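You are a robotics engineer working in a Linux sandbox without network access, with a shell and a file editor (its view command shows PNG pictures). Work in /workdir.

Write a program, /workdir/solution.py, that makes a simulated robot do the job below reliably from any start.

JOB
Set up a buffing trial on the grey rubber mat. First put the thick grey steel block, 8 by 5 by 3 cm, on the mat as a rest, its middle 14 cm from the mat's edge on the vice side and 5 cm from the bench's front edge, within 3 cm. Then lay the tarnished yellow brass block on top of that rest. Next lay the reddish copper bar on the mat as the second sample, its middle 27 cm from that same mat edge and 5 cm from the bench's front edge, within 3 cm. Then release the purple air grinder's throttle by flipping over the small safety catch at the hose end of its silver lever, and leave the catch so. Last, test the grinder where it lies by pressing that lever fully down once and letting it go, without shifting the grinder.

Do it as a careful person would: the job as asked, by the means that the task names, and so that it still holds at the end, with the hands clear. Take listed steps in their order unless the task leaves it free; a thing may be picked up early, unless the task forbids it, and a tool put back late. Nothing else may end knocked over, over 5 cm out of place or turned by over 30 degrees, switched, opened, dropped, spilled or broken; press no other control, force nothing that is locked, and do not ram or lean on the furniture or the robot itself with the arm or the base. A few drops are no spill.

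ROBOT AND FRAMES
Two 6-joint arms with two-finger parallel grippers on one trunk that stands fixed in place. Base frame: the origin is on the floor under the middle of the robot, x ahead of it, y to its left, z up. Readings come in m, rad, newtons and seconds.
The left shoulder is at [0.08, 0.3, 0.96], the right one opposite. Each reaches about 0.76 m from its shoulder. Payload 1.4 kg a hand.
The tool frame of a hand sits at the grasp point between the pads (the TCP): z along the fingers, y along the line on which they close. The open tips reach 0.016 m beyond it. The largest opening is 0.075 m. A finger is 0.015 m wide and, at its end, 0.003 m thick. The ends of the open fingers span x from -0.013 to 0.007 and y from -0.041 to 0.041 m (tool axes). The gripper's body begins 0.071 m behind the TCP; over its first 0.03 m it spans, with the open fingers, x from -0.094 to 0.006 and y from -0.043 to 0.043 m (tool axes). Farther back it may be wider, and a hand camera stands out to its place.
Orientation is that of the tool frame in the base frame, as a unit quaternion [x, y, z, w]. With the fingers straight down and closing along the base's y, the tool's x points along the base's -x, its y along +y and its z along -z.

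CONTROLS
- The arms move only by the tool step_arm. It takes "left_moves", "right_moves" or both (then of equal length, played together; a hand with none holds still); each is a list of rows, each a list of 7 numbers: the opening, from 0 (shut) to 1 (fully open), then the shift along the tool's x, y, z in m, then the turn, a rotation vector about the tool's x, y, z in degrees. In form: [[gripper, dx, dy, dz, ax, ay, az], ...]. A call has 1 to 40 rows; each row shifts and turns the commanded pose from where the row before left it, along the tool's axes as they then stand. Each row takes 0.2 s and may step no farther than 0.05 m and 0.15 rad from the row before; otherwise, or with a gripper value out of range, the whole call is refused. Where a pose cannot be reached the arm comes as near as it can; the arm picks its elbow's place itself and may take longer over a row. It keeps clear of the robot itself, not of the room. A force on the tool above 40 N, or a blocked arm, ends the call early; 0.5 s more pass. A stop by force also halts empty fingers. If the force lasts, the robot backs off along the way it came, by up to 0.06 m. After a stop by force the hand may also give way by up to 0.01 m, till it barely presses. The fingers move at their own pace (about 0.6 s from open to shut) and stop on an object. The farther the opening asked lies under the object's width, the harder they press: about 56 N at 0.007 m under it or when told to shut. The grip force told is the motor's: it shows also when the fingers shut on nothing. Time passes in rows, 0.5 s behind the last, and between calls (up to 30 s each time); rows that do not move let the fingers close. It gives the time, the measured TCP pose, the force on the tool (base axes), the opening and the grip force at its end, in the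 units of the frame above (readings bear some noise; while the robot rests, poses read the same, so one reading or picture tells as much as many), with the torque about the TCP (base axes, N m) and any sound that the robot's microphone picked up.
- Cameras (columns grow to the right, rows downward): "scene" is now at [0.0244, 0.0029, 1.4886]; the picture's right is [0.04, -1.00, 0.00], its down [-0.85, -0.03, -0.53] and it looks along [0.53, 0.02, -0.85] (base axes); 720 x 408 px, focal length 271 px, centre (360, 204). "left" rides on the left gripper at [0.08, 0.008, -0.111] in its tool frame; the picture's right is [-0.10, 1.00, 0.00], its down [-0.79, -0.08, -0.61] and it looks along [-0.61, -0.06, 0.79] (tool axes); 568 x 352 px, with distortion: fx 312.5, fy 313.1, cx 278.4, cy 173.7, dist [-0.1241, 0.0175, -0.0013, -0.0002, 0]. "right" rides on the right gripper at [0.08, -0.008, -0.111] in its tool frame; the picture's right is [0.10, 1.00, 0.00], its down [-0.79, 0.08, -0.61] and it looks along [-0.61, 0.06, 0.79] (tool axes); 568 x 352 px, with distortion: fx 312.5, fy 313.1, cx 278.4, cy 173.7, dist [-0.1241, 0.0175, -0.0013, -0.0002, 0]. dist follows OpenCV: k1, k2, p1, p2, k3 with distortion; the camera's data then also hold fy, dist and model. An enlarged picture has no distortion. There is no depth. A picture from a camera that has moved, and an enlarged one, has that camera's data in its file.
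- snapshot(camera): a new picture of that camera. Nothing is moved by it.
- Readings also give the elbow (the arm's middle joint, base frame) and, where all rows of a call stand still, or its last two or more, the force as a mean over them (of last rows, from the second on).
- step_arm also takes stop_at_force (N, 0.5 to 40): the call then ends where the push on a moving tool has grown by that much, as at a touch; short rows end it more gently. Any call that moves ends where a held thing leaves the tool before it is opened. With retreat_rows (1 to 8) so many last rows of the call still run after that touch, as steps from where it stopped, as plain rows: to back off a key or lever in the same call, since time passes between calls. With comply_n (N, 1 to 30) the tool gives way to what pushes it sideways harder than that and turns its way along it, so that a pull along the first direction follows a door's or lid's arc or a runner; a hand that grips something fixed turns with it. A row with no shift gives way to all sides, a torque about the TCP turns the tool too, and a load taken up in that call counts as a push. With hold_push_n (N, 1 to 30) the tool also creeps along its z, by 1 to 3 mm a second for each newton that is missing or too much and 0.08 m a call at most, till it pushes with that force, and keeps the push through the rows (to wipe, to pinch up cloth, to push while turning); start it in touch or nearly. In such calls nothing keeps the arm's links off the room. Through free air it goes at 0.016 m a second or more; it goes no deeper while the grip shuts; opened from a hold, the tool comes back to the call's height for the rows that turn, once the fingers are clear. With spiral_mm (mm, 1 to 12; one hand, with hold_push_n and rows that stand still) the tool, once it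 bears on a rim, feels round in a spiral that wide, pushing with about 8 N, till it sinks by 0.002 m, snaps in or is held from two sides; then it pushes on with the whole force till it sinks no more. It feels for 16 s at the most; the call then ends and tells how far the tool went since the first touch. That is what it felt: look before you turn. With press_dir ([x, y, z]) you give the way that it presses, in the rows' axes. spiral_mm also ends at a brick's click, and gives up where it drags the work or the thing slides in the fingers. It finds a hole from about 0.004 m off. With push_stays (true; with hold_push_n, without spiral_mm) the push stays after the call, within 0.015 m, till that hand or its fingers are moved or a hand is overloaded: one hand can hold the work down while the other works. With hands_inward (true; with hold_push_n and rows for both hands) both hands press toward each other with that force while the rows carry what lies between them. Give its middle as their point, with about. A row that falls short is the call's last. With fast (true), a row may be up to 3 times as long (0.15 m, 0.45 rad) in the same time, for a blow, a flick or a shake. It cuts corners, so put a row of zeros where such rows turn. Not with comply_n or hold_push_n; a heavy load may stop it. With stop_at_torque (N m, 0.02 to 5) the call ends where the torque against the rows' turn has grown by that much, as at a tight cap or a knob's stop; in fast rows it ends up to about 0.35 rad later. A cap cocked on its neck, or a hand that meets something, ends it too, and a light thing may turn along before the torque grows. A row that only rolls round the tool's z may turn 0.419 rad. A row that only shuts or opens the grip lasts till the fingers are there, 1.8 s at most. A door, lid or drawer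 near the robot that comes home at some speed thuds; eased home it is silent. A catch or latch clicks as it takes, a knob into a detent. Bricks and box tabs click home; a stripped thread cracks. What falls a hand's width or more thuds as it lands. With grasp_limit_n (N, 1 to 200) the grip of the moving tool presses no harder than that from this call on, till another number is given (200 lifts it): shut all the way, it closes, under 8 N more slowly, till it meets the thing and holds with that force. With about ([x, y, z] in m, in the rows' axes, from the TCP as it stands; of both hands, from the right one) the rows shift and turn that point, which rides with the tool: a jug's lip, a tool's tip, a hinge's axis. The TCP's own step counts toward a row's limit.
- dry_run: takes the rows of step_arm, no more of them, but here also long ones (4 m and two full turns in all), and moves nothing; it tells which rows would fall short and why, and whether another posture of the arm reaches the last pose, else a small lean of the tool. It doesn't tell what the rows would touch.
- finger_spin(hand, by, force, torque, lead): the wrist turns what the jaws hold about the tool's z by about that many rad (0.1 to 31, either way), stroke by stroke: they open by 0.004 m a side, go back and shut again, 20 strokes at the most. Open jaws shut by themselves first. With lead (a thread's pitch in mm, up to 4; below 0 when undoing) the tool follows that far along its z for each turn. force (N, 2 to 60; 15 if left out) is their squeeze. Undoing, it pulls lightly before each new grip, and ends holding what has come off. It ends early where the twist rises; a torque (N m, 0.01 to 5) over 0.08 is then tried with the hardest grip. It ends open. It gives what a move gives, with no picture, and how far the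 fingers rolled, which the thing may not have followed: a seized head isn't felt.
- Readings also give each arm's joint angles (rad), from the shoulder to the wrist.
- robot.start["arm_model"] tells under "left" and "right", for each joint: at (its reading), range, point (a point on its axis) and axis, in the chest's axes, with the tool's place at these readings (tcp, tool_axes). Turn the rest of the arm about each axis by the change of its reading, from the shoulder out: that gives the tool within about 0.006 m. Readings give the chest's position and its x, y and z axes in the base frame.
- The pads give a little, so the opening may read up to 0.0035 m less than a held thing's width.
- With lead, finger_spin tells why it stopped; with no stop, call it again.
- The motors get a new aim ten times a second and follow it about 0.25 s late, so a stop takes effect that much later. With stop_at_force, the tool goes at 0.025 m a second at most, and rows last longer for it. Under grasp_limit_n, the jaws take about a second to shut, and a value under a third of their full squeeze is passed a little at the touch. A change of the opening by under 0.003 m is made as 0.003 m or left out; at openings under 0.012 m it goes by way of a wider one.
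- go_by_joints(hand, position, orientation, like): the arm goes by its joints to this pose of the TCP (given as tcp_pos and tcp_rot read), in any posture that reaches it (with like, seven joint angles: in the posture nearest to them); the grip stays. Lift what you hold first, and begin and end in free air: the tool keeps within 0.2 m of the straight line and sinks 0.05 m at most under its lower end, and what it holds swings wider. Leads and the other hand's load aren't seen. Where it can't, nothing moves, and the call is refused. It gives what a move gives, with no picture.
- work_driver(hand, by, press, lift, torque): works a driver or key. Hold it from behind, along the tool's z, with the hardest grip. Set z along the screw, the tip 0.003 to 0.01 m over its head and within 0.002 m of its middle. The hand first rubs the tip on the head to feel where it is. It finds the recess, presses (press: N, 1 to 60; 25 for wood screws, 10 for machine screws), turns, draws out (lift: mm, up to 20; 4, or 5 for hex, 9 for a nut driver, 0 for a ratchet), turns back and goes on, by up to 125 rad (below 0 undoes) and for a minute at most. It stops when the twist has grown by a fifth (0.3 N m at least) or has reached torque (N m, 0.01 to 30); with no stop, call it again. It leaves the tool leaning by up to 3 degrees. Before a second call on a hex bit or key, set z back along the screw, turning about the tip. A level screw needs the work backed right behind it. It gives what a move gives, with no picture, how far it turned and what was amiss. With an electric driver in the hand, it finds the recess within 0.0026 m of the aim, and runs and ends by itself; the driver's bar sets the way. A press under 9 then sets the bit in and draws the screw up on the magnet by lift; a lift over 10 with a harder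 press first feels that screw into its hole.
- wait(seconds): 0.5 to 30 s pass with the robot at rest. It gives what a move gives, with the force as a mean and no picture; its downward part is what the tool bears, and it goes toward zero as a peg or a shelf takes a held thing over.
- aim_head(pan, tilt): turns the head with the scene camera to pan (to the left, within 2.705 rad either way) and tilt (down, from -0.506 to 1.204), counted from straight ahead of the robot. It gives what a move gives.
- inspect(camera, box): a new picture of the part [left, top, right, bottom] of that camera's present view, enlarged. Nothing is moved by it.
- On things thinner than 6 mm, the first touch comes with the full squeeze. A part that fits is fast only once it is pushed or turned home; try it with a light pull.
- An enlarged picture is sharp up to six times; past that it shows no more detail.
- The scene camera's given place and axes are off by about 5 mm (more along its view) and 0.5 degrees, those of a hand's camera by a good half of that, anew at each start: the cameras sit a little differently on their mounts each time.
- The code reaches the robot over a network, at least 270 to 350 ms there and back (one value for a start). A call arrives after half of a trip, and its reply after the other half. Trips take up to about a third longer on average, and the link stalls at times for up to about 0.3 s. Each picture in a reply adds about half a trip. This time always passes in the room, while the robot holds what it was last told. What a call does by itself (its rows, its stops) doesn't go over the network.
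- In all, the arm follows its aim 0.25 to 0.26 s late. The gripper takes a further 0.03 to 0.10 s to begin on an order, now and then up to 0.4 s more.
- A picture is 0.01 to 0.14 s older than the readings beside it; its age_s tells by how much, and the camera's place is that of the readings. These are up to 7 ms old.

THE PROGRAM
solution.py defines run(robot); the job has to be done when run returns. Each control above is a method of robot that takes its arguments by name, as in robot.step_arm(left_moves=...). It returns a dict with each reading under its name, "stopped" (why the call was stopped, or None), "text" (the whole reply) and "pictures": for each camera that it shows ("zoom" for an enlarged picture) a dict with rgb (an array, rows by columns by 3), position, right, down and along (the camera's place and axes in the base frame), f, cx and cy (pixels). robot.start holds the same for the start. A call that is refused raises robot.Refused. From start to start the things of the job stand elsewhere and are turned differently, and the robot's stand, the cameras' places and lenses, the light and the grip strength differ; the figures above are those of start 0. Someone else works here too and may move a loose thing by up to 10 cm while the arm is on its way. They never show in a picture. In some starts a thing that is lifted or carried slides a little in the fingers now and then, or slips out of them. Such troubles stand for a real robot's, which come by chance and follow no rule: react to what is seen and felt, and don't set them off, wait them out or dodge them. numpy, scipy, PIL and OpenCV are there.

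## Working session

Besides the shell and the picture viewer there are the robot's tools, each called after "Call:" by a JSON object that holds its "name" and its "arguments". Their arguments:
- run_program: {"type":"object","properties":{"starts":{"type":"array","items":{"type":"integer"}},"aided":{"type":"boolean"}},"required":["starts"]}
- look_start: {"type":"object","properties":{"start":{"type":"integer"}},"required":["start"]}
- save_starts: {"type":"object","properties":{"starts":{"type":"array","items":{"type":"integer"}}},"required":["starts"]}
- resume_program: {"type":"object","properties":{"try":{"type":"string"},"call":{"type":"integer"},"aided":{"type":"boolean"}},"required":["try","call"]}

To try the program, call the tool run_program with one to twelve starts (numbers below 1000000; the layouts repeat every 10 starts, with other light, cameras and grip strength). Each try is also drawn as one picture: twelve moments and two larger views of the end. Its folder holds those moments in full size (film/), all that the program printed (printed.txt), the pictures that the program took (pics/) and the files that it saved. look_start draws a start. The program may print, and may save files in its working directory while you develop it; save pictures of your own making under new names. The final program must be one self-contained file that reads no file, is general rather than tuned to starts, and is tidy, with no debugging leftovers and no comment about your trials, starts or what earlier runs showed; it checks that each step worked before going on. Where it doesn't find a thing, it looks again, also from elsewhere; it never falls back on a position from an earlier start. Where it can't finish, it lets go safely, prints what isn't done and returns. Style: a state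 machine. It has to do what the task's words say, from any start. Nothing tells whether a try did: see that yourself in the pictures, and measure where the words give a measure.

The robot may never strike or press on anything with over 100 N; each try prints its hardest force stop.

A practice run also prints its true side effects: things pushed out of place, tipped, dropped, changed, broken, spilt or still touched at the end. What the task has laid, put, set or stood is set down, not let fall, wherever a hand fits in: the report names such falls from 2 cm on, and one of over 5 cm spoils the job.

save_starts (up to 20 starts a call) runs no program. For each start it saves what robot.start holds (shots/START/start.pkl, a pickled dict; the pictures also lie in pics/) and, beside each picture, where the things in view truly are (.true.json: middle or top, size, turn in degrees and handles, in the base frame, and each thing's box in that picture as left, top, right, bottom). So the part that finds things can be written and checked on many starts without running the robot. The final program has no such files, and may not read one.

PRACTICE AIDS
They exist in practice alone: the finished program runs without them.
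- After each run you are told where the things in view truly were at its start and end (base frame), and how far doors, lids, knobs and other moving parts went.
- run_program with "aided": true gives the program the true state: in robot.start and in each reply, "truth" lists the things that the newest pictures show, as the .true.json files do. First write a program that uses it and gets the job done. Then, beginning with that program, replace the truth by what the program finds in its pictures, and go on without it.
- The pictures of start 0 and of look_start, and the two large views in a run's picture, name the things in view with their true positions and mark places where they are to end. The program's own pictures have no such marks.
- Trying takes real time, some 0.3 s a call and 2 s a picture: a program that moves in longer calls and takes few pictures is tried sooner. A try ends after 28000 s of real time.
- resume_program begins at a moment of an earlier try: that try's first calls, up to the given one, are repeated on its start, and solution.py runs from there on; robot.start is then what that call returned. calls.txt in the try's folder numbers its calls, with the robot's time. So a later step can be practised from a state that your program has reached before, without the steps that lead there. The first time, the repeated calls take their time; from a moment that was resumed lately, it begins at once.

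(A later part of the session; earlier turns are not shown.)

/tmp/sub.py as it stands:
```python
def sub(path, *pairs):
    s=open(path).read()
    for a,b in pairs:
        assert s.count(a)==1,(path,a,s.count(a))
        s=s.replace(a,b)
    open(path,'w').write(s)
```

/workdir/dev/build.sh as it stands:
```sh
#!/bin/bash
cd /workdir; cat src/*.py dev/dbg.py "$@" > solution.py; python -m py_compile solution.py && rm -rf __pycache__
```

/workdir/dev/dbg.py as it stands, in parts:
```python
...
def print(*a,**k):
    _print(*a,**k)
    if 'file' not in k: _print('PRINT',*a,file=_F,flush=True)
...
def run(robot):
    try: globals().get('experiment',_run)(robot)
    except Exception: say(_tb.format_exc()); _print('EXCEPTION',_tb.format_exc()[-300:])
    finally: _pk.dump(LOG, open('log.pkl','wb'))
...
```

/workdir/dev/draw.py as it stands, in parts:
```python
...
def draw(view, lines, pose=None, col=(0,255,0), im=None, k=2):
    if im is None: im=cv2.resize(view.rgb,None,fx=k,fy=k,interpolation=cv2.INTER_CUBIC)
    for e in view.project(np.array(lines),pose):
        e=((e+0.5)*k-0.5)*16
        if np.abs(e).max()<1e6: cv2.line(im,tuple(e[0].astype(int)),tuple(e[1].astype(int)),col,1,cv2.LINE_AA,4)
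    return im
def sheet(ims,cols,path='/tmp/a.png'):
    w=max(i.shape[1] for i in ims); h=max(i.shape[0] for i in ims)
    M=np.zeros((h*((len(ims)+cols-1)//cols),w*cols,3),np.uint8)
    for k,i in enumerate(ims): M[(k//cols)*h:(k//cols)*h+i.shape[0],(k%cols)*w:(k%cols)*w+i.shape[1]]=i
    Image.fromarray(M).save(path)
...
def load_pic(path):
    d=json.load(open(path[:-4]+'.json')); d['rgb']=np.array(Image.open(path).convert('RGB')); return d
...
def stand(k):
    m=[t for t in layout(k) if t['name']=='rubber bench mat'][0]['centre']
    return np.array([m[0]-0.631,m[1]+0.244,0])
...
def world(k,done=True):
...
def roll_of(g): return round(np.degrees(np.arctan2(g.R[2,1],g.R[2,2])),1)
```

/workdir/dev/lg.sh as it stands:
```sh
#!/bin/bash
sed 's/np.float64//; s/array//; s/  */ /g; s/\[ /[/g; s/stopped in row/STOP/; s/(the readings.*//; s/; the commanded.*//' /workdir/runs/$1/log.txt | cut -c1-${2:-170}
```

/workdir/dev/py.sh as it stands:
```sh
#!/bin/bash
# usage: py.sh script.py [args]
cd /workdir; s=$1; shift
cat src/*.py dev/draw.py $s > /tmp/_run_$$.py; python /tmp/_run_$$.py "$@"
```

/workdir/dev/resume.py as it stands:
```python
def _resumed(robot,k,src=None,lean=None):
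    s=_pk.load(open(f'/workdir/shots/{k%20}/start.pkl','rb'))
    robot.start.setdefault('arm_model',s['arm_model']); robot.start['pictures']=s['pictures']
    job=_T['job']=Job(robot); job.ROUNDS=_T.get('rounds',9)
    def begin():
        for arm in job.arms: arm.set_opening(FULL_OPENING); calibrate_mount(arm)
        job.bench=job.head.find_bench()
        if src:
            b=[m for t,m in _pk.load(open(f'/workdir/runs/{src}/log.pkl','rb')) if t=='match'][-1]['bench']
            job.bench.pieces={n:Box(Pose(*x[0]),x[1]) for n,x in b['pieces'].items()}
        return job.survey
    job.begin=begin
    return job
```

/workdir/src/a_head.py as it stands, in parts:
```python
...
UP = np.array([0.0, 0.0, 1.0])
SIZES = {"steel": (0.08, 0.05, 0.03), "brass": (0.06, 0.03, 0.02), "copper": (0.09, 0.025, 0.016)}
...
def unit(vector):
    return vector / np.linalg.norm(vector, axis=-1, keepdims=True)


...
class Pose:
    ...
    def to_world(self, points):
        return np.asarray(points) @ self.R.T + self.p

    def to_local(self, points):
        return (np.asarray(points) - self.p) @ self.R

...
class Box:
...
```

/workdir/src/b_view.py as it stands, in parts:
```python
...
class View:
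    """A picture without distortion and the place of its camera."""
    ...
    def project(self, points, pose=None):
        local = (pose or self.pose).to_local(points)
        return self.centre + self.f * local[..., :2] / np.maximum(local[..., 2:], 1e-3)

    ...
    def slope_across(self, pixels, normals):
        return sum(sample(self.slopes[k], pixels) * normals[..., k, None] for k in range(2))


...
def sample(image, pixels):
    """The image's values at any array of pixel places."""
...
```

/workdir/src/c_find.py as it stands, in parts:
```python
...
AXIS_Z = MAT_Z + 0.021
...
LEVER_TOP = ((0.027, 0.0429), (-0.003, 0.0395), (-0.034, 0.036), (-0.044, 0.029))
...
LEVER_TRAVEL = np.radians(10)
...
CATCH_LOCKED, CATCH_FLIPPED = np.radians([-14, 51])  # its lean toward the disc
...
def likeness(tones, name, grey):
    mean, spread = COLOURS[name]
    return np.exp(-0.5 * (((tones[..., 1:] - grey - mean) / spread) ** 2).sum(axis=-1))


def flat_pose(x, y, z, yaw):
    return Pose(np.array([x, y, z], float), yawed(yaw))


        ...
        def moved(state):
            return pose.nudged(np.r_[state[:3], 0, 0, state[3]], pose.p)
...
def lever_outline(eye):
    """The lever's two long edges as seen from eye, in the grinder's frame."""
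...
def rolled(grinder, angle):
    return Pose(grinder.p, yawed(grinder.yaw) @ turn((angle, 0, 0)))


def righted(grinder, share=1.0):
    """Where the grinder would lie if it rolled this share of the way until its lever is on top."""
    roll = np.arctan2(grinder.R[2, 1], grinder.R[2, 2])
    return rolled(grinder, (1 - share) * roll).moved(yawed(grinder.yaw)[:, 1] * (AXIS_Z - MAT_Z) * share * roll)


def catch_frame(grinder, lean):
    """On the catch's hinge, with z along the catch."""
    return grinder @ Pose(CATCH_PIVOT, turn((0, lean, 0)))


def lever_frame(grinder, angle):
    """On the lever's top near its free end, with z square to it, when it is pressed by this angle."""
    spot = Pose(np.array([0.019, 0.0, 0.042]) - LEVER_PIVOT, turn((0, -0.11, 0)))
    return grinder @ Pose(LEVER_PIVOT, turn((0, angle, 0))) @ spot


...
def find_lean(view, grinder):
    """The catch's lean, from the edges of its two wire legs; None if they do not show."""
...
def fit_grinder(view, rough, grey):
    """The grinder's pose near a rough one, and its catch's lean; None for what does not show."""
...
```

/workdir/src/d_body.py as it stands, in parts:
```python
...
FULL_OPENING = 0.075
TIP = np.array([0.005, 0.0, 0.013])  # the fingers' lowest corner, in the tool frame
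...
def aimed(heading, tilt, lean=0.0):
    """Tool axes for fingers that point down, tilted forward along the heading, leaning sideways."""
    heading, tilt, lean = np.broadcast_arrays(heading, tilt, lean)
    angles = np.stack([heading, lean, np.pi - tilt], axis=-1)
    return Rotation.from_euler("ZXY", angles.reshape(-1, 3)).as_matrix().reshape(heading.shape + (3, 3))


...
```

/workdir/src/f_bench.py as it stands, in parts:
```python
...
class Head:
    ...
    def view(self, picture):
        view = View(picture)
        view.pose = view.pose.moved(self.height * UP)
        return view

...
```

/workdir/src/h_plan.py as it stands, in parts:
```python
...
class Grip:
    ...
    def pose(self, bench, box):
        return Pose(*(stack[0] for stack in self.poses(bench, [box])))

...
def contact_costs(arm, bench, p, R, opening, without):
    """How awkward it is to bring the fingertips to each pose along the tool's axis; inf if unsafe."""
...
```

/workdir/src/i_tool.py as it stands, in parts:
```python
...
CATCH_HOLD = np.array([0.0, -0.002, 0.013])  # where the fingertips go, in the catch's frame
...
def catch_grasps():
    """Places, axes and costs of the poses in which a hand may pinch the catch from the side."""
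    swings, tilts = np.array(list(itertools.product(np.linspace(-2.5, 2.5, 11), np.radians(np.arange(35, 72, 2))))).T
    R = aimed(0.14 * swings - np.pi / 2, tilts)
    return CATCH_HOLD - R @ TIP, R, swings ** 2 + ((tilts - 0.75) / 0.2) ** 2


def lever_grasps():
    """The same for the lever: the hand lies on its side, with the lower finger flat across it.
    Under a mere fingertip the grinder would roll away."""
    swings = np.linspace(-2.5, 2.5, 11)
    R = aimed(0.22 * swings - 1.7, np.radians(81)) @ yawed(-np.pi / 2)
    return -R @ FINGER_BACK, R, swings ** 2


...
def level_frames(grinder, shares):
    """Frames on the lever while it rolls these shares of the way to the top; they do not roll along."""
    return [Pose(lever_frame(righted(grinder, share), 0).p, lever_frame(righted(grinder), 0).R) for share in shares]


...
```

```bash
cd /workdir; (dev/py.sh dev/t_sim.py 1000 1020 > /tmp/s2.txt 2>&1; dev/py.sh dev/t_sim.py 70 130 > /tmp/s3.txt 2>&1) & (dev/py.sh dev/t_sim.py 4 70 > /tmp/s1.txt 2>&1) & sleep 570; cut -c1-200 /tmp/s1.txt /tmp/s2.txt
```

```text
4 sl bl cl <All done.> | 36s
5 sl sr bl cl cr <All done.> | 45s
6 sl sr bl cl cr <All done.> | 47s
7 sl bl cl <All done.> | 35s
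8 sl bl cl <All done.> | 29s
9 sl bl cl cr <All done.> | 40s
10 sl [brass>146,94,-68] bl cl <All done.> | 28s
11 sl [brass>117,128,28] bl cl cr <All done.> | 33s
12 sl [brass>244,130,6] bl cl <All done.> | 25s
13 sl [brass>243,111,55] bl cl cr <All done.> | 53s
14 sl [brass>98,64,-47] bl cl <All done.> | 29s
15 sl sr [brass>96,149,-35] bl br cl cr <All done.> | 66s
16 sl sr [brass>93,65,1] bl cl cr <All done.> | 52s
1000 sl bl cl [roll 1] <All done.> | 36s
1001 sl bH bl cl cr [roll 8] <All done.> | 60s
1002 sl bl cl [roll -8] <All done.> | 28s
1003 sl bH bl cl cr [roll -22] <All done.> | 73s
1004 sl bl cl [roll -35] <All done.> | 32s
1005 sl sr bl cl cr [roll -29] <All done.> | 36s
1006 sl sr bl cl cr [roll -11] <All done.> | spar7 48s
1007 sl bl cl [roll -30] <All done.> | 35s
1008 sl bl cl [roll -23] <All done.> | 27s
1009 sl bl cl cr [roll -31] <All done.> | 49s
1010 sl bl cl [roll -28] <All done.> | 41s
1011 sl bH bl cl cr [roll -15] <All done.> | 77s
```

```bash
cd /workdir; cat > /tmp/t13.py <<'E'
for k in (0,1,5):
    b,arms=world(k,False); g0=b.grinder
    for yaw in (-75,0,45):
        o=stand(k)
        b.pieces={'steel':Box(flat_pose(.45+o[0],-.025+o[1],.903,np.radians(yaw)),np.array(SIZES['steel'])),'brass':Box(flat_pose(.45+o[0],-.025+o[1],.928,np.radians(yaw)),np.array(SIZES['brass'])),'copper':Box(flat_pose(.45+o[0],-.155+o[1],.896,np.radians(-70)),np.array(SIZES['copper']))}
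        out=[]
        for roll in (-40,-30,-15,0,15,30,40):
            g=b.grinder=rolled(g0,np.radians(roll)).moved(-g0.R[:,1]*0.021*np.radians(roll))
            lean=CATCH_LOCKED+.07; frames=[catch_frame(g,a) for a in np.linspace(lean,CATCH_FLIPPED,3)]
            p,R,c=catch_grasps()
            tot=np.array([sum(contact_costs(arm,b,f.to_world(p),f.R@R,0.02,('grinder',)) for f in frames) for arm in arms])+c
            i=np.unravel_index(tot.argmin(),tot.shape); e=Rotation.from_matrix(R[i[1]]).as_euler('ZXY',degrees=True)
            p,R,c=lever_grasps(); fr=level_frames(g,[0])+[lever_frame(righted(g),LEVER_TRAVEL)]
            t2=np.array([sum(contact_costs(arm,b,f.to_world(p),f.R@R,FULL_OPENING,('grinder',)) for f in fr) for arm in arms])+c
            out.append(f"{roll}:{'lr'[i[0]]}{tot.min():.0f} t{np.degrees(np.arccos(-catch_grasps()[1][i[1]][2,2])):.0f} /{t2.min():.0f}")
        print(k,yaw,*out,sep=' | ')
E
dev/py.sh /tmp/t13.py
```

```text
0 | -75 | -40:l7 t35 /0 | -30:l1 t35 /0 | -15:l0 t43 /0 | 0:l1 t53 /0 | 15:l5 t67 /0 | 30:linf t35 /0 | 40:linf t35 /0
0 | 0 | -40:l10 t35 /0 | -30:l1 t35 /0 | -15:l0 t43 /0 | 0:l1 t53 /0 | 15:l5 t67 /0 | 30:linf t35 /0 | 40:linf t35 /0
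0 | 45 | -40:l10 t35 /0 | -30:l1 t35 /0 | -15:l0 t43 /0 | 0:l1 t53 /0 | 15:l5 t67 /0 | 30:linf t35 /0 | 40:linf t35 /0
1 | -75 | -40:l7 t35 /0 | -30:l1 t35 /0 | -15:l1 t51 /0 | 0:r4 t65 /0 | 15:linf t35 /0 | 30:linf t35 /0 | 40:linf t35 /0
1 | 0 | -40:l10 t35 /0 | -30:l1 t35 /0 | -15:l1 t51 /0 | 0:r6 t63 /0 | 15:linf t35 /0 | 30:linf t35 /0 | 40:linf t35 /0
1 | 45 | -40:l10 t35 /0 | -30:l1 t35 /0 | -15:l1 t51 /0 | 0:r4 t65 /0 | 15:linf t35 /0 | 30:linf t35 /0 | 40:linf t35 /0
5 | -75 | -40:l12 t35 /0 | -30:r4 t43 /0 | -15:r2 t55 /0 | 0:r5 t65 /0 | 15:linf t35 /0 | 30:linf t35 /0 | 40:linf t35 /1
5 | 0 | -40:l13 t37 /0 | -30:r5 t43 /0 | -15:r2 t55 /0 | 0:r7 t63 /0 | 15:linf t35 /0 | 30:linf t35 /0 | 40:linf t35 /1
5 | 45 | -40:l13 t37 /0 | -30:r4 t43 /0 | -15:r2 t55 /0 | 0:r4 t65 /0 | 15:linf t35 /0 | 30:linf t35 /0 | 40:linf t35 /1
```

```bash
cd /workdir; PYTHONPATH=/tmp python - <<'E'
from sub import sub
sub('src/i_tool.py',
('''    """Places, axes and costs of the poses in which a hand may pinch the catch from the side."""
    swings, tilts = np.array(list(itertools.product(np.linspace(-2.5, 2.5, 11), np.radians(np.arange(35, 72, 2))))).T
    R = aimed(0.14 * swings - np.pi / 2, tilts)
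    return CATCH_HOLD - R @ TIP, R, swings ** 2 + ((tilts - 0.75) / 0.2) ** 2
''','''    """Places, axes and costs of the poses in which a hand may pinch the catch from the side.
    The flattest ones, for a grinder that has rolled away from the robot, reach farther across it."""
    swings, tilts = np.array(list(itertools.product(np.linspace(-2.5, 2.5, 11), np.radians(np.arange(25, 106, 2))))).T
    R = aimed(0.14 * swings - np.pi / 2, tilts)
    across = np.outer(np.interp(tilts, (1.15, 1.6), (0, -0.003)), (0, 1, 0))
    return CATCH_HOLD + across - R @ TIP, R, swings ** 2 + ((tilts - 0.75) / 0.2) ** 2
'''))
E
dev/py.sh /tmp/t13.py; grep -n "" runs/050_start103/calls.txt | sed -n '205,240p' | cut -c1-130;  cut -c1-200 /tmp/s1.txt | tail -n +14;  cut -c1-200 /tmp/s2.txt | tail -n +13
```

```text
0 | -75 | -40:l5 t25 /0 | -30:l1 t35 /0 | -15:l0 t43 /0 | 0:l1 t53 /0 | 15:l5 t67 /0 | 30:l13 t79 /0 | 40:l21 t89 /0
0 | 0 | -40:l7 t25 /0 | -30:l1 t33 /0 | -15:l0 t43 /0 | 0:l1 t53 /0 | 15:l5 t67 /0 | 30:l13 t79 /0 | 40:l21 t89 /0
0 | 45 | -40:l6 t25 /0 | -30:l1 t35 /0 | -15:l0 t43 /0 | 0:l1 t53 /0 | 15:l5 t67 /0 | 30:l13 t81 /0 | 40:l21 t89 /0
1 | -75 | -40:l5 t25 /0 | -30:l1 t35 /0 | -15:l1 t51 /0 | 0:r4 t65 /0 | 15:r11 t73 /0 | 30:r25 t85 /0 | 40:r34 t93 /0
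1 | 0 | -40:l7 t25 /0 | -30:l1 t35 /0 | -15:l1 t51 /0 | 0:r6 t63 /0 | 15:r18 t73 /0 | 30:r27 t85 /0 | 40:r33 t93 /0
1 | 45 | -40:l6 t25 /0 | -30:l1 t35 /0 | -15:l1 t51 /0 | 0:r4 t65 /0 | 15:r11 t73 /0 | 30:r23 t85 /0 | 40:r32 t93 /0
5 | -75 | -40:l12 t35 /0 | -30:r4 t43 /0 | -15:r2 t55 /0 | 0:r5 t65 /0 | 15:r13 t77 /0 | 30:r39 t87 /0 | 40:linf t25 /1
5 | 0 | -40:l13 t37 /0 | -30:r5 t43 /0 | -15:r2 t55 /0 | 0:r7 t63 /0 | 15:r24 t75 /0 | 30:linf t25 /0 | 40:linf t25 /1
5 | 45 | -40:l13 t37 /0 | -30:r4 t43 /0 | -15:r2 t55 /0 | 0:r4 t65 /0 | 15:r14 t75 /0 | 30:linf t25 /0 | 40:linf t25 /1
205:205 412.3 s step_arm
206:206 413.7 s wait
207:207 414.1 s inspect
208:208 418.5 s step_arm
209:209 420.4 s step_arm
210:210 421.7 s step_arm
211:211 423.0 s step_arm
212:212 426.4 s step_arm
213:213 433.0 s step_arm
214:214 434.5 s wait
215:215 434.8 s inspect
216:216 439.1 s step_arm
217:217 440.5 s step_arm
218:218 443.6 s step_arm
219:219 445.8 s step_arm
220:220 447.9 s step_arm
221:221 453.1 s step_arm
222:222 453.5 s inspect
223:223 454.1 s inspect
224:224 456.3 s inspect
225:225 457.0 s inspect
226:226 458.3 s inspect
227:227 459.0 s inspect
228:228 459.8 s inspect
229:229 460.5 s inspect
230:230 461.1 s inspect
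231:231 463.1 s inspect
232:232 463.9 s inspect
233:233 465.2 s inspect
234:234 465.8 s inspect
235:235 466.5 s inspect
236:236 467.2 s inspect
237:237 468.1 s inspect
238:238 469.8 s inspect
239:239 470.5 s inspect
240:240 471.7 s inspect
17 sl [brass>236,98,87] bH bl cl <All done.> | 83s
18 sl [brass>64,81,66] bl cl <All done.> | 46s
19 sl [brass>248,78,-9] bDl bl cl cr <All done.> | 133s
1012 sl bl cl [roll -14] <All done.> | 31s
1013 sl bH bl cl cr [roll 21] <pinch: no hand can reach the grinder safely> <pinch: no hand can reach the grinder safely> <pinch: no hand can reach the grinder safely> <pinch: no hand can reach the gr
1014 sl bl cl [roll -5] <All done.> | 50s
```

```bash
cd /workdir; cat > /tmp/e1.py <<'E'
def experiment(robot): _T['rounds']=5; _resumed(robot,103).run()
E
dev/build.sh dev/trace.py dev/resume.py /tmp/e1.py
```

```text
(no output)
```

Call:
{"name": "resume_program", "arguments": {"try": "050_start103", "call": 221, "aided": true}}

```text
start 103: the program ran to its end; ended at 559 s after 71 calls; force stops 0; side effects: none; picture: runs/056_start103/film.png
truly, at the start (base frame, m): rough steel block middle [0.491, 0.155, 0.895], turned 34.0 degrees; rubber bench mat top [0.525, -0.21, 0.888], turned -90.0 degrees; tarnished brass block middle [0.618, 0.163, 0.89], turned 36.0 degrees; tarnished copper bar middle [0.529, 0.266, 0.888], turned 0.0 degrees; throttle lever middle [0.601, -0.049, 0.942], turned to -0.0 degrees (shut 0.0, open 10.0); vice jaw middle [0.418, 0.388, 0.955], slid to -0.0004 (shut -0.036, open 0.07); vice handle middle [0.324, 0.388, 0.933], turned to -39.4 degrees (shut 0.0, open 360.0); vice tommy bar middle [0.321, 0.43, 0.882], slid to -0.0 (shut 0.0, open 0.132); air hose coupler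 middle [0.58, -0.147, 0.908], turned -12.0 degrees; coupler locking sleeve middle [0.584, -0.126, 0.908], slid to -0.0 (shut 0.0, open 0.005); fine buffing disc middle [0.635, 0.107, 0.909], turned -12.0 degrees; lamp power switch middle [0.429, -0.05, 0.767], turned to 14.0 degrees (shut -14.0, open 14.0); grinder spindle middle [0.631, 0.086, 0.909], turned to 0.0 degrees (shut 0.0, open 360.0); rubber bench mat middle [0.681, -0.294, 0.884], turned -91.0 degrees; air die grinder middle [0.602, -0.043, 0.912], turned -12.0 degrees; steel bushing middle [0.725, 0.088, 0.888], turned -90.0 degrees
truly, at the end (base frame, m): rough steel block middle [0.497, -0.076, 0.903], turned 0.0 degrees; rubber bench mat top [0.525, -0.21, 0.888], turned -90.0 degrees; tarnished brass block middle [0.501, -0.08, 0.928], turned -1.0 degrees; tarnished copper bar middle [0.494, -0.203, 0.896], turned 67.0 degrees; throttle safety catch middle [0.626, -0.094, 0.942], turned to -0.0 degrees (shut 0.0, open 65.0); throttle lever middle [0.631, -0.055, 0.937], turned to -0.0 degrees (shut 0.0, open 10.0); vice handle middle [0.324, 0.388, 0.933], turned to -39.4 degrees (shut 0.0, open 360.0); vice tommy bar middle [0.321, 0.43, 0.882], slid to -0.0 (shut 0.0, open 0.132); aluminium workpiece middle [0.43, 0.385, 1.023], turned -90.0 degrees; vice jaw middle [0.418, 0.388, 0.955], slid to -0.0004 (shut -0.036, open 0.07)
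truly, parts that move: throttle lever turns from 0 (shut) to 10 (open) degrees: -0 at the start, -0 to -0 on the way, -0 at the end; vice jaw slides from -36 (shut) to 70 (open) mm: -0.4 at the start, -0.4 to -0.4 on the way, -0.4 at the end; vice handle turns from 0 (shut) to 360 (open) degrees: -39.4 at the start, -39.4 to -39.4 on the way, -39.4 at the end; vice tommy bar slides from 0 (shut) to 132 (open) mm: -0 at the start, -0 to -0 on the way, -0 at the end; coupler locking sleeve slides from 0 (shut) to 5 (open) mm: -0 at the start, -0 to -0 on the way, -0 at the end; lamp power switch turns from -14 (shut) to 14 (open) degrees: 14 at the start, 14 to 14 on the way, 14 at the end; grinder spindle turns from 0 (shut) to 360 (open) degrees: 0 at the start, -13 to 0 on the way, -13 at the end; throttle safety catch turns from 0 (shut) to 65 (open) degrees: -0 at the start, -0 to -0 on the way, -0 at the end
choose: no safe way was found to move the steel
choose: no safe way was found to move the steel
choose: no safe way was found to move the steel
choose: no safe way was found to move the steel
choose: no safe way was found to move the steel
Not done: steel, brass, catch, lever
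```

```bash
cd /workdir; dev/lg.sh 056_start103 260 | head -40; sed -n '130,260p' src/f_bench.py
```

```text
 t454.6 l set_opening<begin n1 p[191.4 491.3 1059.5] lag[0. 0. 0.][0. 0. 0.] w74.9 
MOUNT d01 left None [-1.9 -1.8 -1.8]
 t458.1 r set_opening<begin n1 p[190.5 -488.9 1060.3] lag[-0.3 -0.4 0.2][-0.1 -0.1 0. ] w74.6 
MOUNT d02 right None [-3.8 -3.9 4.8]
HEIGHT -5.2
 confirm steel 0.74 [0.3 -0.8 0. ]
 confirm steel 0.65 [3.3 -8. 0. ]
 confirm steel 0.68 [1. 1.3 0. ]
 confirm steel 0.72 [1. 1.3 0. ]
 confirm steel 0.7 [1. -0.3 0. ]
 confirm steel 0.69 [-0.6 -0.4 -0. ]
 confirm steel 0.57 [9.2 -0.6 0. ]
 confirm steel 0.55 [-2.1 -4.1 -0. ]
 confirm steel 0.49 [-9.9 2.6 -0. ]
 confirm brass 0.84 [-1.9 0.4 0. ]
 confirm brass 0.84 [-0.4 -0.2 0. ]
 confirm brass 0.85 [-0.8 2.8 0. ]
 confirm copper 0.99 [-0.1 -0. 0. ]
 confirm copper 0.63 [3. -2. 0.]
 confirm copper 0.66 [2.7 -0.3 0. ]
SURVEY d03 63s edge [444.8 71.7 880. ] -0.5 vice [3.6 321.4 -0. ] grinder (([171.2, -91.5, 29. ]), '78 roll 8 lean -8') steel[346.3 -346.9 23. ]90 brass[77.4 -148.1 18. ]0 copper[49.4 -267.8 16. ]67
PLAN none steel
PRINT choose: no safe way was found to move the steel
 confirm steel 0.74 [0. 0.2 -0. ]
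 confirm steel 0.73 [0.6 0.8 0. ]
 confirm steel 0.64 [-0.6 -6.9 0. ]
 confirm steel 0.71 [-0.2 -0.2 0. ]
 confirm brass 0.84 [-0.1 0.1 -0. ]
 confirm copper 0.99 [0. -0. -0.]
SURVEY d04 22s edge [444.8 71.7 880. ] -0.5 vice [3.6 321.4 -0. ] grinder (([171.3, -91.5, 29. ]), '78 roll 8 lean -8') steel[346.3 -346.7 23. ]-90 brass[77.3 -148. 18. ]0 copper[49.4 -267.8 16. ]67
PLAN none steel
PRINT choose: no safe way was found to move the steel
 confirm steel 0.73 [-0.6 -0.1 -0. ]
 confirm steel 0.73 [0.5 -0.6 0. ]
 confirm steel 0.62 [-0.6 -8.4 0. ]
 confirm steel 0.7 [-0.2 -0.1 0. ]
 confirm brass 0.84 [-0. 0. 0.]
 confirm copper 0.99 [0. 0. 0.]
SURVEY d05 24s edge [444.8 71.7 880. ] -0.5 vice [3.6 321.4 -0. ] grinder (([171.2, -91.5, 29. ]), '78 roll 8 lean -8') steel[346.4 -347.2 23. ]-89 brass[77.3 -148. 18. ]0 copper[49.4 -267.8 16. ]67
PLAN none steel
                found.append((box, fit))
        return sorted(found, key=lambda entry: -entry[1])

    def note_missing(self, view, centre):
        """Takes the missing pieces from a hand's picture, if they show clearly near the centre."""
        grey = self.grey_in(view)
        for name in sorted(SIZES.keys() - self.pieces.keys()):
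            found = [(box, fit) for size in resting_sizes(name)
                     for box, fit in self.candidates(view, name, size, centre, 0.15, grey)
                     if fit > 0.78 and np.linalg.norm(box.pose.p - centre) < 0.16]
            if found:
                self.pieces[name] = max(found, key=lambda entry: entry[1])[0]


class Head:
    """Surveys the bench with the head camera."""

    PANS = (0.0, -0.25, 0.25, -0.6, 0.6)

    def __init__(self, robot):
        self.robot = robot
        self.pans = itertools.cycle(self.PANS)
        self.height = 0.0  # how far the camera truly sits above its given place
        self.wide = None

    def view(self, picture):
        view = View(picture)
        view.pose = view.pose.moved(self.height * UP)
        return view

    def zoom(self, points):
        pixels, shape = self.wide.project(points), self.wide.shape
        half = shape / 2 * np.clip((np.ptp(pixels, axis=0) / shape).max(), 1 / 4, 1)
        middle = np.clip((pixels.min(axis=0) + pixels.max(axis=0)) / 2, half, shape - half)
        box = [int(side) for side in (*(middle - half), *(middle + half))]
        return self.view(self.robot.inspect(camera="scene", box=box)["pictures"]["zoom"])

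    def overview(self, corner):
        return self.zoom(corner.to_world([(-0.03, -0.37, 0), (-0.03, 0.4, 0), (0.32, 0, 0)]))

    def read_bench(self):
        """The bench as it shows from here; None unless the mat and the vice are in view."""
        self.wide = self.view(self.robot.snapshot(camera="scene")["pictures"]["scene"])
        mat = find_mat_corner(self.wide)
        if not mat:
            return None
        view = self.overview(mat)
        mat, firm, _ = fit_flat(view, mat, mat_outline, (7, 3, 2))
        edge = find_bench_frame(view, mat)
        if firm < 0.6 or not edge:
            return None
        patch = level_grid(mat, np.arange(0.02, 0.25, 0.01), np.arange(-0.3, -0.02, 0.01))
        grey = np.median(sample(view.tones, view.project(patch)), axis=(0, 1))[1:]
        vice = find_vice(view, edge, grey)
        if not vice:
            return None
        close = self.zoom(vice.to_world([(-0.06, 0.06, 0.15), (0, -0.11, 0), (0.19, 0, 0.12)]))
        vice = fit_flat(close, vice, vice_outline, (8, 4, 2), (0.005, 0.005, 1e-5, 0.015))[0]
        return Bench(mat, edge, vice, find_can(view, edge), grey, view)

    def find_bench(self):
        """Turns the head on from where it last was, until it sees the bench. That is read a second
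        time once the grinder has shown the camera's true height, which sets the scale of all things."""
        for pan in itertools.islice(self.pans, len(self.PANS)):
            self.robot.aim_head(pan=pan, tilt=0.85)
            bench = self.read_bench()
            if bench:
                close = self.find_grinder(bench, bench.overview)
                if bench.grinder:
                    self.height += height_error(close, bench.grinder)
                    bench = self.read_bench()
            if bench:
                return bench
        raise Setback("the mat and the vice were not found")

    def confirm(self, bench, name, box):
        """A close look at where a piece is thought to be."""
        view = self.zoom(box.corners())
        for other, cover in bench.pieces.items():
            if other != name and cover.top > box.top + 0.005:
                view.hide(cover.corners())
        box, _ = fit_piece(view, name, box, bench.grey, (12, 6, 3))
        return fit_piece(view, name, bench.settled(view, name, box), bench.grey, (4, 3, 2))

    def find_piece(self, bench, name):
        """The piece's likeliest place; a poorer fit will do at or near the one last known."""
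        known = bench.pieces.get(name)

        def rated(box):
            box, fit = self.confirm(bench, name, box)
            moved = np.linalg.norm(box.pose.p - known.pose.p) if known else 1.0
            return fit + np.interp(moved, (0.012, 0.02, 0.11, 0.16), (0.22, 0.12, 0.12, 0.0)), box

        areas = [(size, bench.edge.to_world((0.14, -0.03, 0)), 0.38) for size in resting_sizes(name)]
        best = rated(known) if known else (0.0, None)
        if best[0] < 1.02:
            for size, centre, radius in ([(known.size, known.pose.p, 0.11)] if known else []) + areas:
                for box, fit in bench.candidates(bench.overview, name, size, centre, radius, bench.grey)[:3]:
                    if fit > 0.4 and best[0] < 1.02:
                        best = max(best, rated(box), key=lambda entry: entry[0])
                if best[0] > 0.78:
                    break
        return best[1] if best[0] > 0.68 else None

    def find_grinder(self, bench, view):
        """Takes and gives a close look at the grinder and its catch, where this picture shows them roughly."""
        grey = bench.grey_in(view)
        bench.grinder, rough = None, find_sleeve(view, bench.edge, grey)
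        if rough and view is not bench.overview:
            rough, _ = fit_grinder(view, rough, grey)
        if rough:
            view = self.zoom(rough.to_world([(-0.2, 0, 0), (0.1, 0, 0)]))
            bench.grinder, lean = fit_grinder(view, rough, bench.grey)
            bench.lean = bench.lean if lean is None else lean
        return view

    def survey(self, bench):
        """Looks for the loose things anew; those not seen are struck off."""
        bench.overview = self.overview(bench.mat)
        self.find_grinder(bench, bench.overview)
        for name in filter(bench.stacked, SIZES):
            bench.pieces[name], _ = self.confirm(bench, name, bench.pieces[name])
        for name in SIZES:
            box = self.find_piece(bench, name)
            bench.pieces.pop(name, None)
            if box:
                bench.pieces[name] = box
```

```bash
cd /workdir; ls runs/056_start103/ runs/056_start103/pics | head -50; sed -n '/^def fit_grinder/,/^def grinder_boxes/p' src/c_find.py; sed -n '/^AXIS_Z/,/^def rolled/p' src/c_find.py
```

```text
runs/056_start103/:
calls.txt
d01_mount.png
d02_mount.png
d03_survey.png
d04_survey.png
d05_survey.png
d06_survey.png
d07_survey.png
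d08_survey.png
film
film.png
log.pkl
log.txt
pics
printed.txt
solution.py

runs/056_start103/pics:
265_zoom.json
265_zoom.png
268_zoom.json
268_zoom.png
270_scene.json
270_scene.png
271_zoom.json
271_zoom.png
272_zoom.json
272_zoom.png
273_zoom.json
273_zoom.png
274_scene.json
274_scene.png
275_zoom.json
275_zoom.png
276_zoom.json
276_zoom.png
277_zoom.json
277_zoom.png
278_zoom.json
278_zoom.png
279_zoom.json
279_zoom.png
280_zoom.json
280_zoom.png
281_zoom.json
281_zoom.png
282_zoom.json
282_zoom.png
283_zoom.json
def fit_grinder(view, rough, grey):
    """The grinder's pose near a rough one, and its catch's lean; None for what does not show."""
    fits = [fit_flat(view, Pose(rough.p, yawed(rough.yaw + swing)), grinder_outline, (12, 8, 4, 2))
            for swing in np.linspace(-0.24, 0.24, 9)]
    pose, firm, seen = max(fits, key=lambda fit: fit[1])
    if firm < 0.7 or seen < 0.5:
        return None, None
    pose = find_roll(view, pose, grey)
    return pose, find_lean(view, pose)


def height_error(view, grinder):
    """How far the camera truly sits above its given place, from the size at which the grinder shows."""
    lines, weights = grinder_outline(grinder.to_local(view.pose.p))
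    lines, sight = grinder.to_world(lines), view.pose.p - grinder.p

    def camera_at(state):
        return view.pose.nudged(np.r_[state[:2], 0, 0, 0, state[3]], grinder.p).moved(state[2] * sight / sight[2])
    fits = [fit_edges(view, lines, weights, camera_at, np.array([0.01, 0.01, 0.01, 0.1]), (0, 0, height, 0), (6, 3, 2))
            for height in (-0.016, -0.008, 0.0, 0.008, 0.016)]
    return max(fits, key=lambda state: edge_support(view, lines, weights, camera_at(state))[0])[2]


def vice_boxes(vice):
    """The vice, in a frame on the bench under the middle of its base plate's front edge."""
    return [span_box(vice, *bounds) for bounds in (
        ((0.0, 0.125), (-0.09, 0.09), (0.0, 0.021)),
        ((0.035, 0.07), (-0.083, 0.083), (0.0, 0.032)),
        ((0.0, 0.173), (-0.047, 0.047), (0.0, 0.116)),
        ((-0.066, 0.03), (-0.067, 0.067), (0.07, 0.154)),
        ((0.03, 0.075), (-0.06, 0.06), (0.07, 0.14)),
        ((-0.045, 0.005), (-0.025, 0.025), (0.1, 0.163)),
        ((-0.115, -0.04), (-0.066, 0.066), (-0.02, 0.135)),
        ((-0.15, -0.1), (-0.03, 0.09), (-0.05, 0.075)))]


def grinder_boxes(grinder):
AXIS_Z = MAT_Z + 0.021
# Pairs of (x, radius): hose, ferrule, coupler, housing, sleeve, nose; and where the colour changes.
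GRINDER_FLANKS = (((-0.185, 0.006), (-0.159, 0.006)), ((-0.154, 0.008), (-0.138, 0.008)),
                  ((-0.112, 0.0113), (-0.094, 0.0113)), ((-0.066, 0.0197), (-0.046, 0.0197)),
                  ((-0.04, 0.0195), (0.0, 0.0195)), ((0.0, 0.0195), (0.04, 0.0195)),
                  ((0.0565, 0.0195), (0.0735, 0.0133)))
GRINDER_RINGS = ((-0.1554, 0.007), (-0.0426, 0.0197), (0.043, 0.02))
# Pairs of (x, z) along the top of the released lever.
LEVER_TOP = ((0.027, 0.0429), (-0.003, 0.0395), (-0.034, 0.036), (-0.044, 0.029))
LEVER_PIVOT = np.array([-0.073, 0.0, 0.024])
LEVER_TRAVEL = np.radians(10)
CATCH_PIVOT = np.array([-0.061, 0.0, 0.027])
CATCH_LOCKED, CATCH_FLIPPED = np.radians([-14, 51])  # its lean toward the disc
CAN_RADIUS = 0.056


def likeness(tones, name, grey):
    mean, spread = COLOURS[name]
    return np.exp(-0.5 * (((tones[..., 1:] - grey - mean) / spread) ** 2).sum(axis=-1))


def flat_pose(x, y, z, yaw):
    return Pose(np.array([x, y, z], float), yawed(yaw))


def level_grid(frame, xs, ys):
    return frame.to_world(np.stack(np.meshgrid(xs, ys, [0.0], indexing="ij"), axis=-1)[:, :, 0])


def span_box(frame, xs, ys, zs):
    """The box between these bounds of a frame."""
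    bounds = np.array([xs, ys, zs], float)
    return Box(frame.moved(frame.R @ bounds.mean(axis=1)), bounds[:, 1] - bounds[:, 0])


def split(lines, weights, longest=0.05):
    """Cuts lines into pieces no longer than this."""
    parts, shares = [], []
    for (a, b), weight in zip(lines, weights):
        points = np.linspace(a, b, 2 + int(np.linalg.norm(b - a) / longest))
        parts += list(zip(points, points[1:]))
        shares += [weight] * (len(points) - 1)
    return np.array(parts).reshape(-1, 2, 3), np.array(shares)


def fit_flat(view, pose, outline, reaches, spread=(0.01, 0.01, 1e-5, 0.15)):
    """Shifts and turns a thing on its level until its outline lies on the picture's edges."""
    for stage in (reaches[:1], reaches[1:]):
        def moved(state):
            return pose.nudged(np.r_[state[:3], 0, 0, state[3]], pose.p)
        seen_from = pose.inverse() @ view.pose
        lines, weights = outline(seen_from.p)
        pose = moved(fit_edges(view, lines, weights, lambda state: moved(state).inverse() @ view.pose,
                               np.array(spread), np.zeros(4), stage))
    lines, weights = outline(pose.to_local(view.pose.p))
    return (pose, *edge_support(view, pose.to_world(lines), weights))


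def find_mat_corner(view):
    """The mat's front corner on the vice side: wood beside grey, and a dark drop before both."""
    step, best = 0.004, (0.0, None)
    xs, ys = np.arange(0.2, 1.1, step), np.arange(-0.8, 0.8, step)
    for yaw in np.radians(np.arange(-30, 31, 1.5)):
        grid = level_grid(flat_pose(0, 0, MAT_Z, yaw), xs, ys)
        pixels = view.project(grid)
        tones, shown = sample(view.tones, pixels), view.shows(pixels)
        warmth, light = tones[..., 1] + tones[..., 2], tones[..., 0]
        side = np.clip(np.gradient(warmth, axis=1) / 0.125, -1, 1) * shown
        front = np.clip(ndimage.correlate1d(light, [-1, 0, 0, 1, 0], axis=0) / 0.6, -1, 1) * shown
        side = ndimage.uniform_filter1d(side, 70, axis=0, mode="constant", origin=-35)
        front = ndimage.uniform_filter1d(front, 120, axis=1, mode="constant", origin=20)
        score = np.minimum(side, front) + (side + front) / 2
        if score.max() > best[0]:
            best = score.max(), Pose(grid[np.unravel_index(score.argmax(), score.shape)], yawed(yaw))
    return best[1] if best[0] > 0.8 else None


def mat_outline(eye):
    """The edges at the mat's corner, in its frame; the foot of a side counts where that is seen."""
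    lines = [[(0.005, 0, 0), (0.3, 0, 0)], [(0, -0.005, 0), (0, -0.4, 0)]]
    if eye[1] > 0.25 * eye[2]:
        lines.append([(0.005, 0, BENCH_Z - MAT_Z), (0.3, 0, BENCH_Z - MAT_Z)])
    return split(np.array(lines), np.ones(len(lines)), 0.06)


def find_bench_frame(view, mat):
    """On the bench's front edge in line with the mat's side: x into the bench, y toward the vice."""
    bench = mat.moved((BENCH_Z - MAT_Z) * UP)
    ys, offsets = np.arange(0.005, 0.2, 0.002), np.arange(-0.04, 0.015, 0.0005)
    best = (0.0, None)
    for yaw in np.radians(np.arange(-4, 4.1, 0.25)):
        frame = Pose(bench.p, yawed(bench.yaw + yaw))
        light = sample(view.tones, view.project(level_grid(frame, offsets, ys)))[..., 0]
        rise = np.clip(light[6:] - light[:-6], -0.5, 0.5).mean(axis=1)
        if rise.max() > best[0]:
            best = rise.max(), frame.moved(frame.R[:, 0] * offsets[3 + rise.argmax()])
    return best[1] if best[0] > 0.1 else None


def resting_sizes(name):
    """A piece's sizes as it may rest: flat first, then on its side, then on its end."""
    a, b, c = SIZES[name]
    return [np.array(size) for size in ((a, b, c), (a, c, b), (b, c, a))]


def top_candidates(view, name, size, level, centre, radius, grey, count=5):
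    """The poses at which a top face of this size and colour shows best."""
    step = 0.0015
    ticks = np.arange(-radius - 0.05, radius + 0.05, step)
    cells = np.rint(size[:2] / step).astype(int)
    found = []
    for yaw in np.radians(np.arange(0, 90, 6)):
        frame = flat_pose(*centre[:2], level + size[2], yaw)
        grid = level_grid(frame, ticks, ticks)
        pixels = view.project(grid)
        tones = cv2.GaussianBlur(sample(view.tones, pixels), (0, 0), 0.8)
        colour = (likeness(tones, name, grey) * view.shows(pixels)).astype(np.float32)
        slopes = [np.gradient(tones * np.float32([1, 2.5, 2]), axis=axis) for axis in (0, 1)]
        for quarter, shape in enumerate((cells, cells[::-1])):
            sides = []
            for axis in (0, 1):
                window = np.ones(2, int)
                window[axis] = shape[1 - axis] // 3
                firm = firmness(cv2.blur(slopes[axis], tuple(window.tolist())) * 0.7)
                window[axis] = 2 * shape[1 - axis] // 3
                firm = ndimage.maximum_filter1d(cv2.blur(firm, tuple(window.tolist())), 3, axis=axis)
                sides += [np.roll(firm, sign * (shape[axis] // 2), axis) for sign in (-1, 1)]
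            inner = cv2.blur(colour, tuple((shape[::-1] - 3).tolist()))
            score = (np.mean(sides, axis=0) + np.sort(sides, axis=0)[1]) * (0.15 + inner)
            score *= np.hypot(ticks[:, None], ticks) < radius
            for _ in range(2):
                i, j = np.unravel_index(score.argmax(), score.shape)
                place = grid[i, j] - UP * size[2] / 2
                found.append((score[i, j], Pose(place, yawed(yaw + quarter * np.pi / 2))))
                score[max(i - 12, 0):i + 12, max(j - 12, 0):j + 12] = 0
    chosen = []
    for _, pose in sorted(found, key=lambda entry: -entry[0]):
        if all(np.linalg.norm(pose.p - other.p) > 0.008 or abs(wrap(pose.yaw - other.yaw, np.pi)) > 0.25
               for other in chosen):
            chosen.append(pose)
    return chosen[:count]


def colour_support(view, name, box, grey):
    """How much of the box's outline the piece's colour fills, and how much it spills around it."""
    hull = cv2.convexHull(view.project(box.corners()).astype(np.float32))[:, 0]
    rim = np.concatenate([np.linspace(a, b, 6, endpoint=False) for a, b in zip(hull, np.roll(hull, 1, 0))])
    middle = view.project(box.pose.p)
    shares = []
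    for scales in ((0.25, 0.5, 0.7, 0.85), (1.2, 1.35)):
        pixels = middle + np.array(scales)[:, None, None] * (rim - middle)
        shown = view.shows(pixels)
        shares.append((likeness(sample(view.tones, pixels), name, grey) * shown).sum() / max(shown.sum(), 1))
    return shares


def fit_piece(view, name, box, grey, reaches=(5, 3, 2), **options):
    """The box drawn onto the picture's edges, and how well it then fits (0 to 1)."""
    shape = Box(flat_pose(0, 0, 0, 0), box.size)
    pose, firm, seen = fit_flat(view, box.pose, shape.edges, reaches, **options)
    box = Box(pose, box.size)
    lines, _ = box.edges(view.pose.p)
    on_top = lines[..., 2].min(axis=1) > box.pose.p[2]
    firm = max(firm, edge_support(view, lines, np.where(on_top, 1.0, 0.3))[0])
    inside, around = colour_support(view, name, box, grey)
    spill = 0.0 if name == "steel" else around
    return box, firm * min(1.0, seen / 0.6) * min(1.0, 0.4 + 1.5 * inside) * (1 - 0.6 * spill)


def grinder_outline(eye):
    """Flanks and rings of the grinder as seen from eye, in its frame. The lever hides its top."""
    facing, distance = np.arctan2(eye[2], eye[1]), max(np.hypot(eye[1], eye[2]), 0.03)
    lines = []
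    for (x0, r0), (x1, r1) in GRINDER_FLANKS:
        for angle in facing + np.array([-1, 1]) * np.arccos(r0 / distance):
            if np.sin(angle) < 0.5 or not -0.08 < x0 < 0.03 or (np.sin(facing) < 0.55 and x0 > -0.05):
                lines.append([(x, r * np.cos(angle), r * np.sin(angle)) for x, r in ((x0, r0), (x1, r1))])
    for x, r in GRINDER_RINGS:
        angles = facing + np.linspace(-0.85, 0.85, 5 if r > 0.01 else 3) * np.arccos(r / distance)
        ring = np.column_stack([np.full(len(angles), x), r * np.cos(angles), r * np.sin(angles)])
        lines += [[a, b] for a, b in zip(ring, ring[1:]) if a[2] + b[2] < 0.036 or x > 0]
    return np.array(lines), np.ones(len(lines))


def lever_outline(eye):
    """The lever's two long edges as seen from eye, in the grinder's frame."""
    lines = []
    for y in (-0.0058, 0.0058):
        edge = [(x, y, z - 0.0022 * (eye[1] / y > 1)) for x, z in LEVER_TOP]
        lines += list(zip(edge, edge[1:]))
    return np.array(lines), np.ones(len(lines))


def rolled(grinder, angle):
```

```bash
cd /workdir; cat > /tmp/t14.py <<'E'
grey=np.array([-0.05,-0.04])
ims=[]
b,_=world(3,False)
best=None
for f in sorted(glob.glob('/workdir/runs/056_start103/pics/27[0-9]_zoom.png')):
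    d=load_pic(f); v=View(d); v.pose=v.pose.moved(-0.0052*UP)
    print(f[-12:],round(v.f))
d=load_pic(sys.argv[1]); v=View(d); v.pose=v.pose.moved(-0.0052*UP)
g=flat_pose(.4448+.1712,.0717-.0915-.0015,AXIS_Z,np.radians(77.5))
g,lean=fit_grinder(v,g,grey); print(g.p,roll_of(g),lean)
px=v.project(g.to_world((-0.02,0,0.01))); x,y=px.astype(int)
for r in (None,roll_of(g),35,45):
    gg=rolled(g,np.radians(r or 0))
    L=gg.to_world(lever_outline(gg.to_local(v.pose.p))[0]) if r is not None else np.zeros((0,2,3))
    im=draw(v,L,k=3) if len(L) else cv2.resize(v.rgb,None,fx=3,fy=3,interpolation=cv2.INTER_CUBIC)
    ims.append(im[max(0,3*y-150):3*y+130,max(0,3*x-300):3*x+300])
sheet(ims,2)
E
dev/py.sh /tmp/t14.py runs/056_start103/pics/278_zoom.png
```

```text
271_zoom.png 667
272_zoom.png 1294
273_zoom.png 1294
275_zoom.png 660
276_zoom.png 1294
277_zoom.png 663
278_zoom.png 1294
279_zoom.png 1294
[ 0.6152 -0.0214  0.909 ] 8.3 -0.13962634015954636
```

View /tmp/a.png

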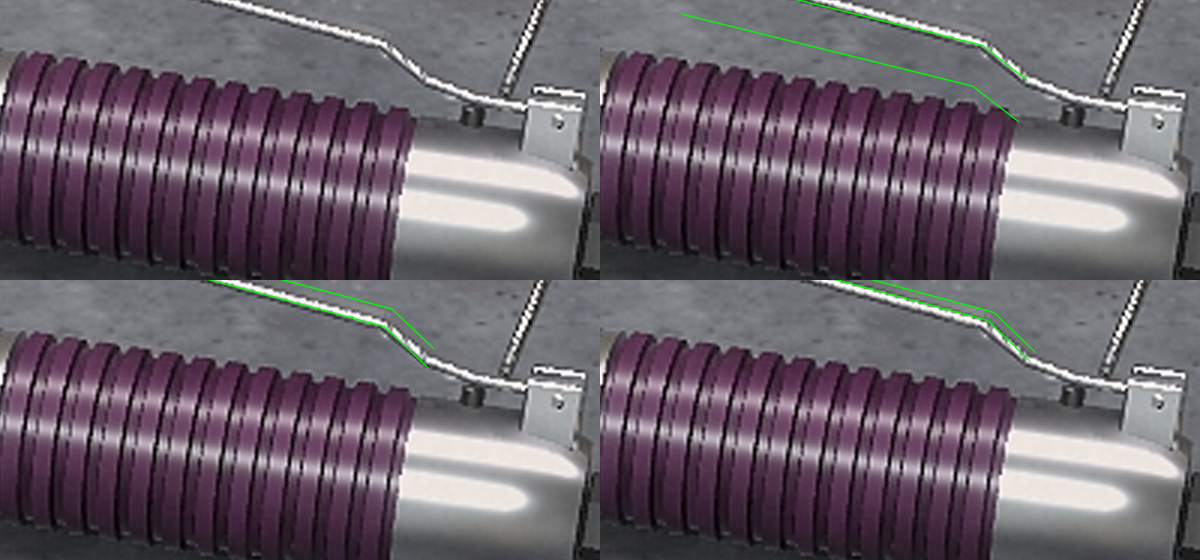

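```bash
cd /workdir; cat > /tmp/t15.py <<'E'
grey=np.array([-0.05,-0.04])
def curve(view,grinder,dz=0):
    face = [(x, y, z) for x, z in np.linspace(LEVER_TOP[0], LEVER_TOP[2], 12) for y in (-0.004, 0, 0.004)]
    def score(angle):
        pose = rolled(grinder, angle); pose=pose.moved(dz*pose.R[:,2])
        lines, _ = lever_outline(pose.to_local(view.pose.p))
        ends = view.project(pose.to_world(lines))
        normals = unit(ends[:, 1] - ends[:, 0])[:, ::-1] * (-1, 1)
        slopes = view.slope_across(np.linspace(ends[:, 0], ends[:, 1], 12), normals).mean(axis=0)
        purple = likeness(sample(view.tones, view.project(pose.to_world(face))), "purple", grey).mean()
        return np.sqrt(np.linalg.norm(slopes, axis=-1)).mean() * (1 - purple)
    A=np.arange(-50,56,0.25); s=ndimage.gaussian_filter1d([score(np.radians(a)) for a in A],3)
    pk=[i for i in range(1,len(A)-1) if s[i]>s[i-1] and s[i]>=s[i+1]]; pk.sort(key=lambda i:-s[i])
    return [(A[i].item(),round(s[i].item(),2)) for i in pk[:5]]
d=load_pic('/workdir/runs/056_start103/pics/278_zoom.png'); v=View(d); v.pose=v.pose.moved(-0.0052*UP)
g=flat_pose(.4448+.1712,.0717-.0915-.0015,AXIS_Z,np.radians(77.5))
g,lean=fit_grinder(v,g,grey)
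for dz in (0,-.0005,-.001,-.0015,.0005): print(dz,curve(v,g,dz))
for a in (35,40,43,46): print(a,find_lean(v,rolled(g,np.radians(a))))
E
dev/py.sh /tmp/t15.py; cut -c1-200 /tmp/s1.txt | tail -n +17;  cut -c1-200 /tmp/s3.txt
```

```text
0 [(34.5, 0.29), (8.25, 0.27), (14.75, 0.21), (0.0, 0.18), (-4.75, 0.17)]
-0.0005 [(54.0, 0.36), (37.25, 0.3), (9.75, 0.27), (17.0, 0.21), (0.75, 0.18)]
-0.001 [(40.5, 0.31), (11.25, 0.28), (52.25, 0.26), (19.25, 0.22), (1.5, 0.17)]
-0.0015 [(46.75, 0.39), (13.0, 0.28), (21.75, 0.22), (34.0, 0.19), (2.5, 0.17)]
0.0005 [(32.25, 0.27), (7.0, 0.26), (42.75, 0.24), (13.0, 0.22), (-0.75, 0.18)]
35 -0.20943951023931956
40 -0.19198621771937624
43 -0.19198621771937624
46 -0.19198621771937624
20 sl bl [copper>85,118,-1] cl <All done.> | 40s
21 sl bH bl [copper>86,153,-12] cl <All done.> | 48s
22 sl bl [copper>86,109,14] cl <All done.> | 26s
23 sl bH bl [copper>105,151,5] cl <All done.> | 55s
24 sl bl [copper>126,120,-17] cl <All done.> | 23s
25 sl sr bl [copper>82,161,-16] cl cr <All done.> | 35s
26 sl sr bl [copper>161,180,8] cl cr <All done.> | 40s
27 sl bl [copper>96,124,-16] cl <All done.> | 33s
28 sl bl [copper>247,118,-17] cl <All done.> | 27s
29 sl bl [copper>148,106,4] cl cr <All done.> | 43s
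30 [steel>102,89,-62] sl bl cl <All done.> | 32s
31 [steel>49,154,-50] sl sl bH bl cl cr <All done.> | 73s
32 [steel>61,41,-6] sl bl cl <All done.> | 23s
33 [steel>79,112,26] sl bH bl cl cr <All done.> | 49s
34 [steel>58,153,84] sl bl cl <All done.> | 23s
70 sl [brass>223,188,-72] bl cl <All done.> | 25s
71 sl [brass>242,100,38] bDl bH bl cl cr <All done.> | 83s
72 sl [brass>220,117,-0] bl cl <All done.> | 29s
73 sl [brass>117,135,53] bl cl cr <All done.> | 38s
74 sl [brass>101,144,-15] bl cl <All done.> | 35s
75 sl sr [brass>99,113,-5] bl cl cr <All done.> | 40s
76 sl sr [brass>102,128,-9] bl cl cr <All done.> | 40s
77 sl [brass>196,180,81] bl cl <All done.> | 29s
78 sl [brass>90,56,80] bl cl <All done.> | 20s
```

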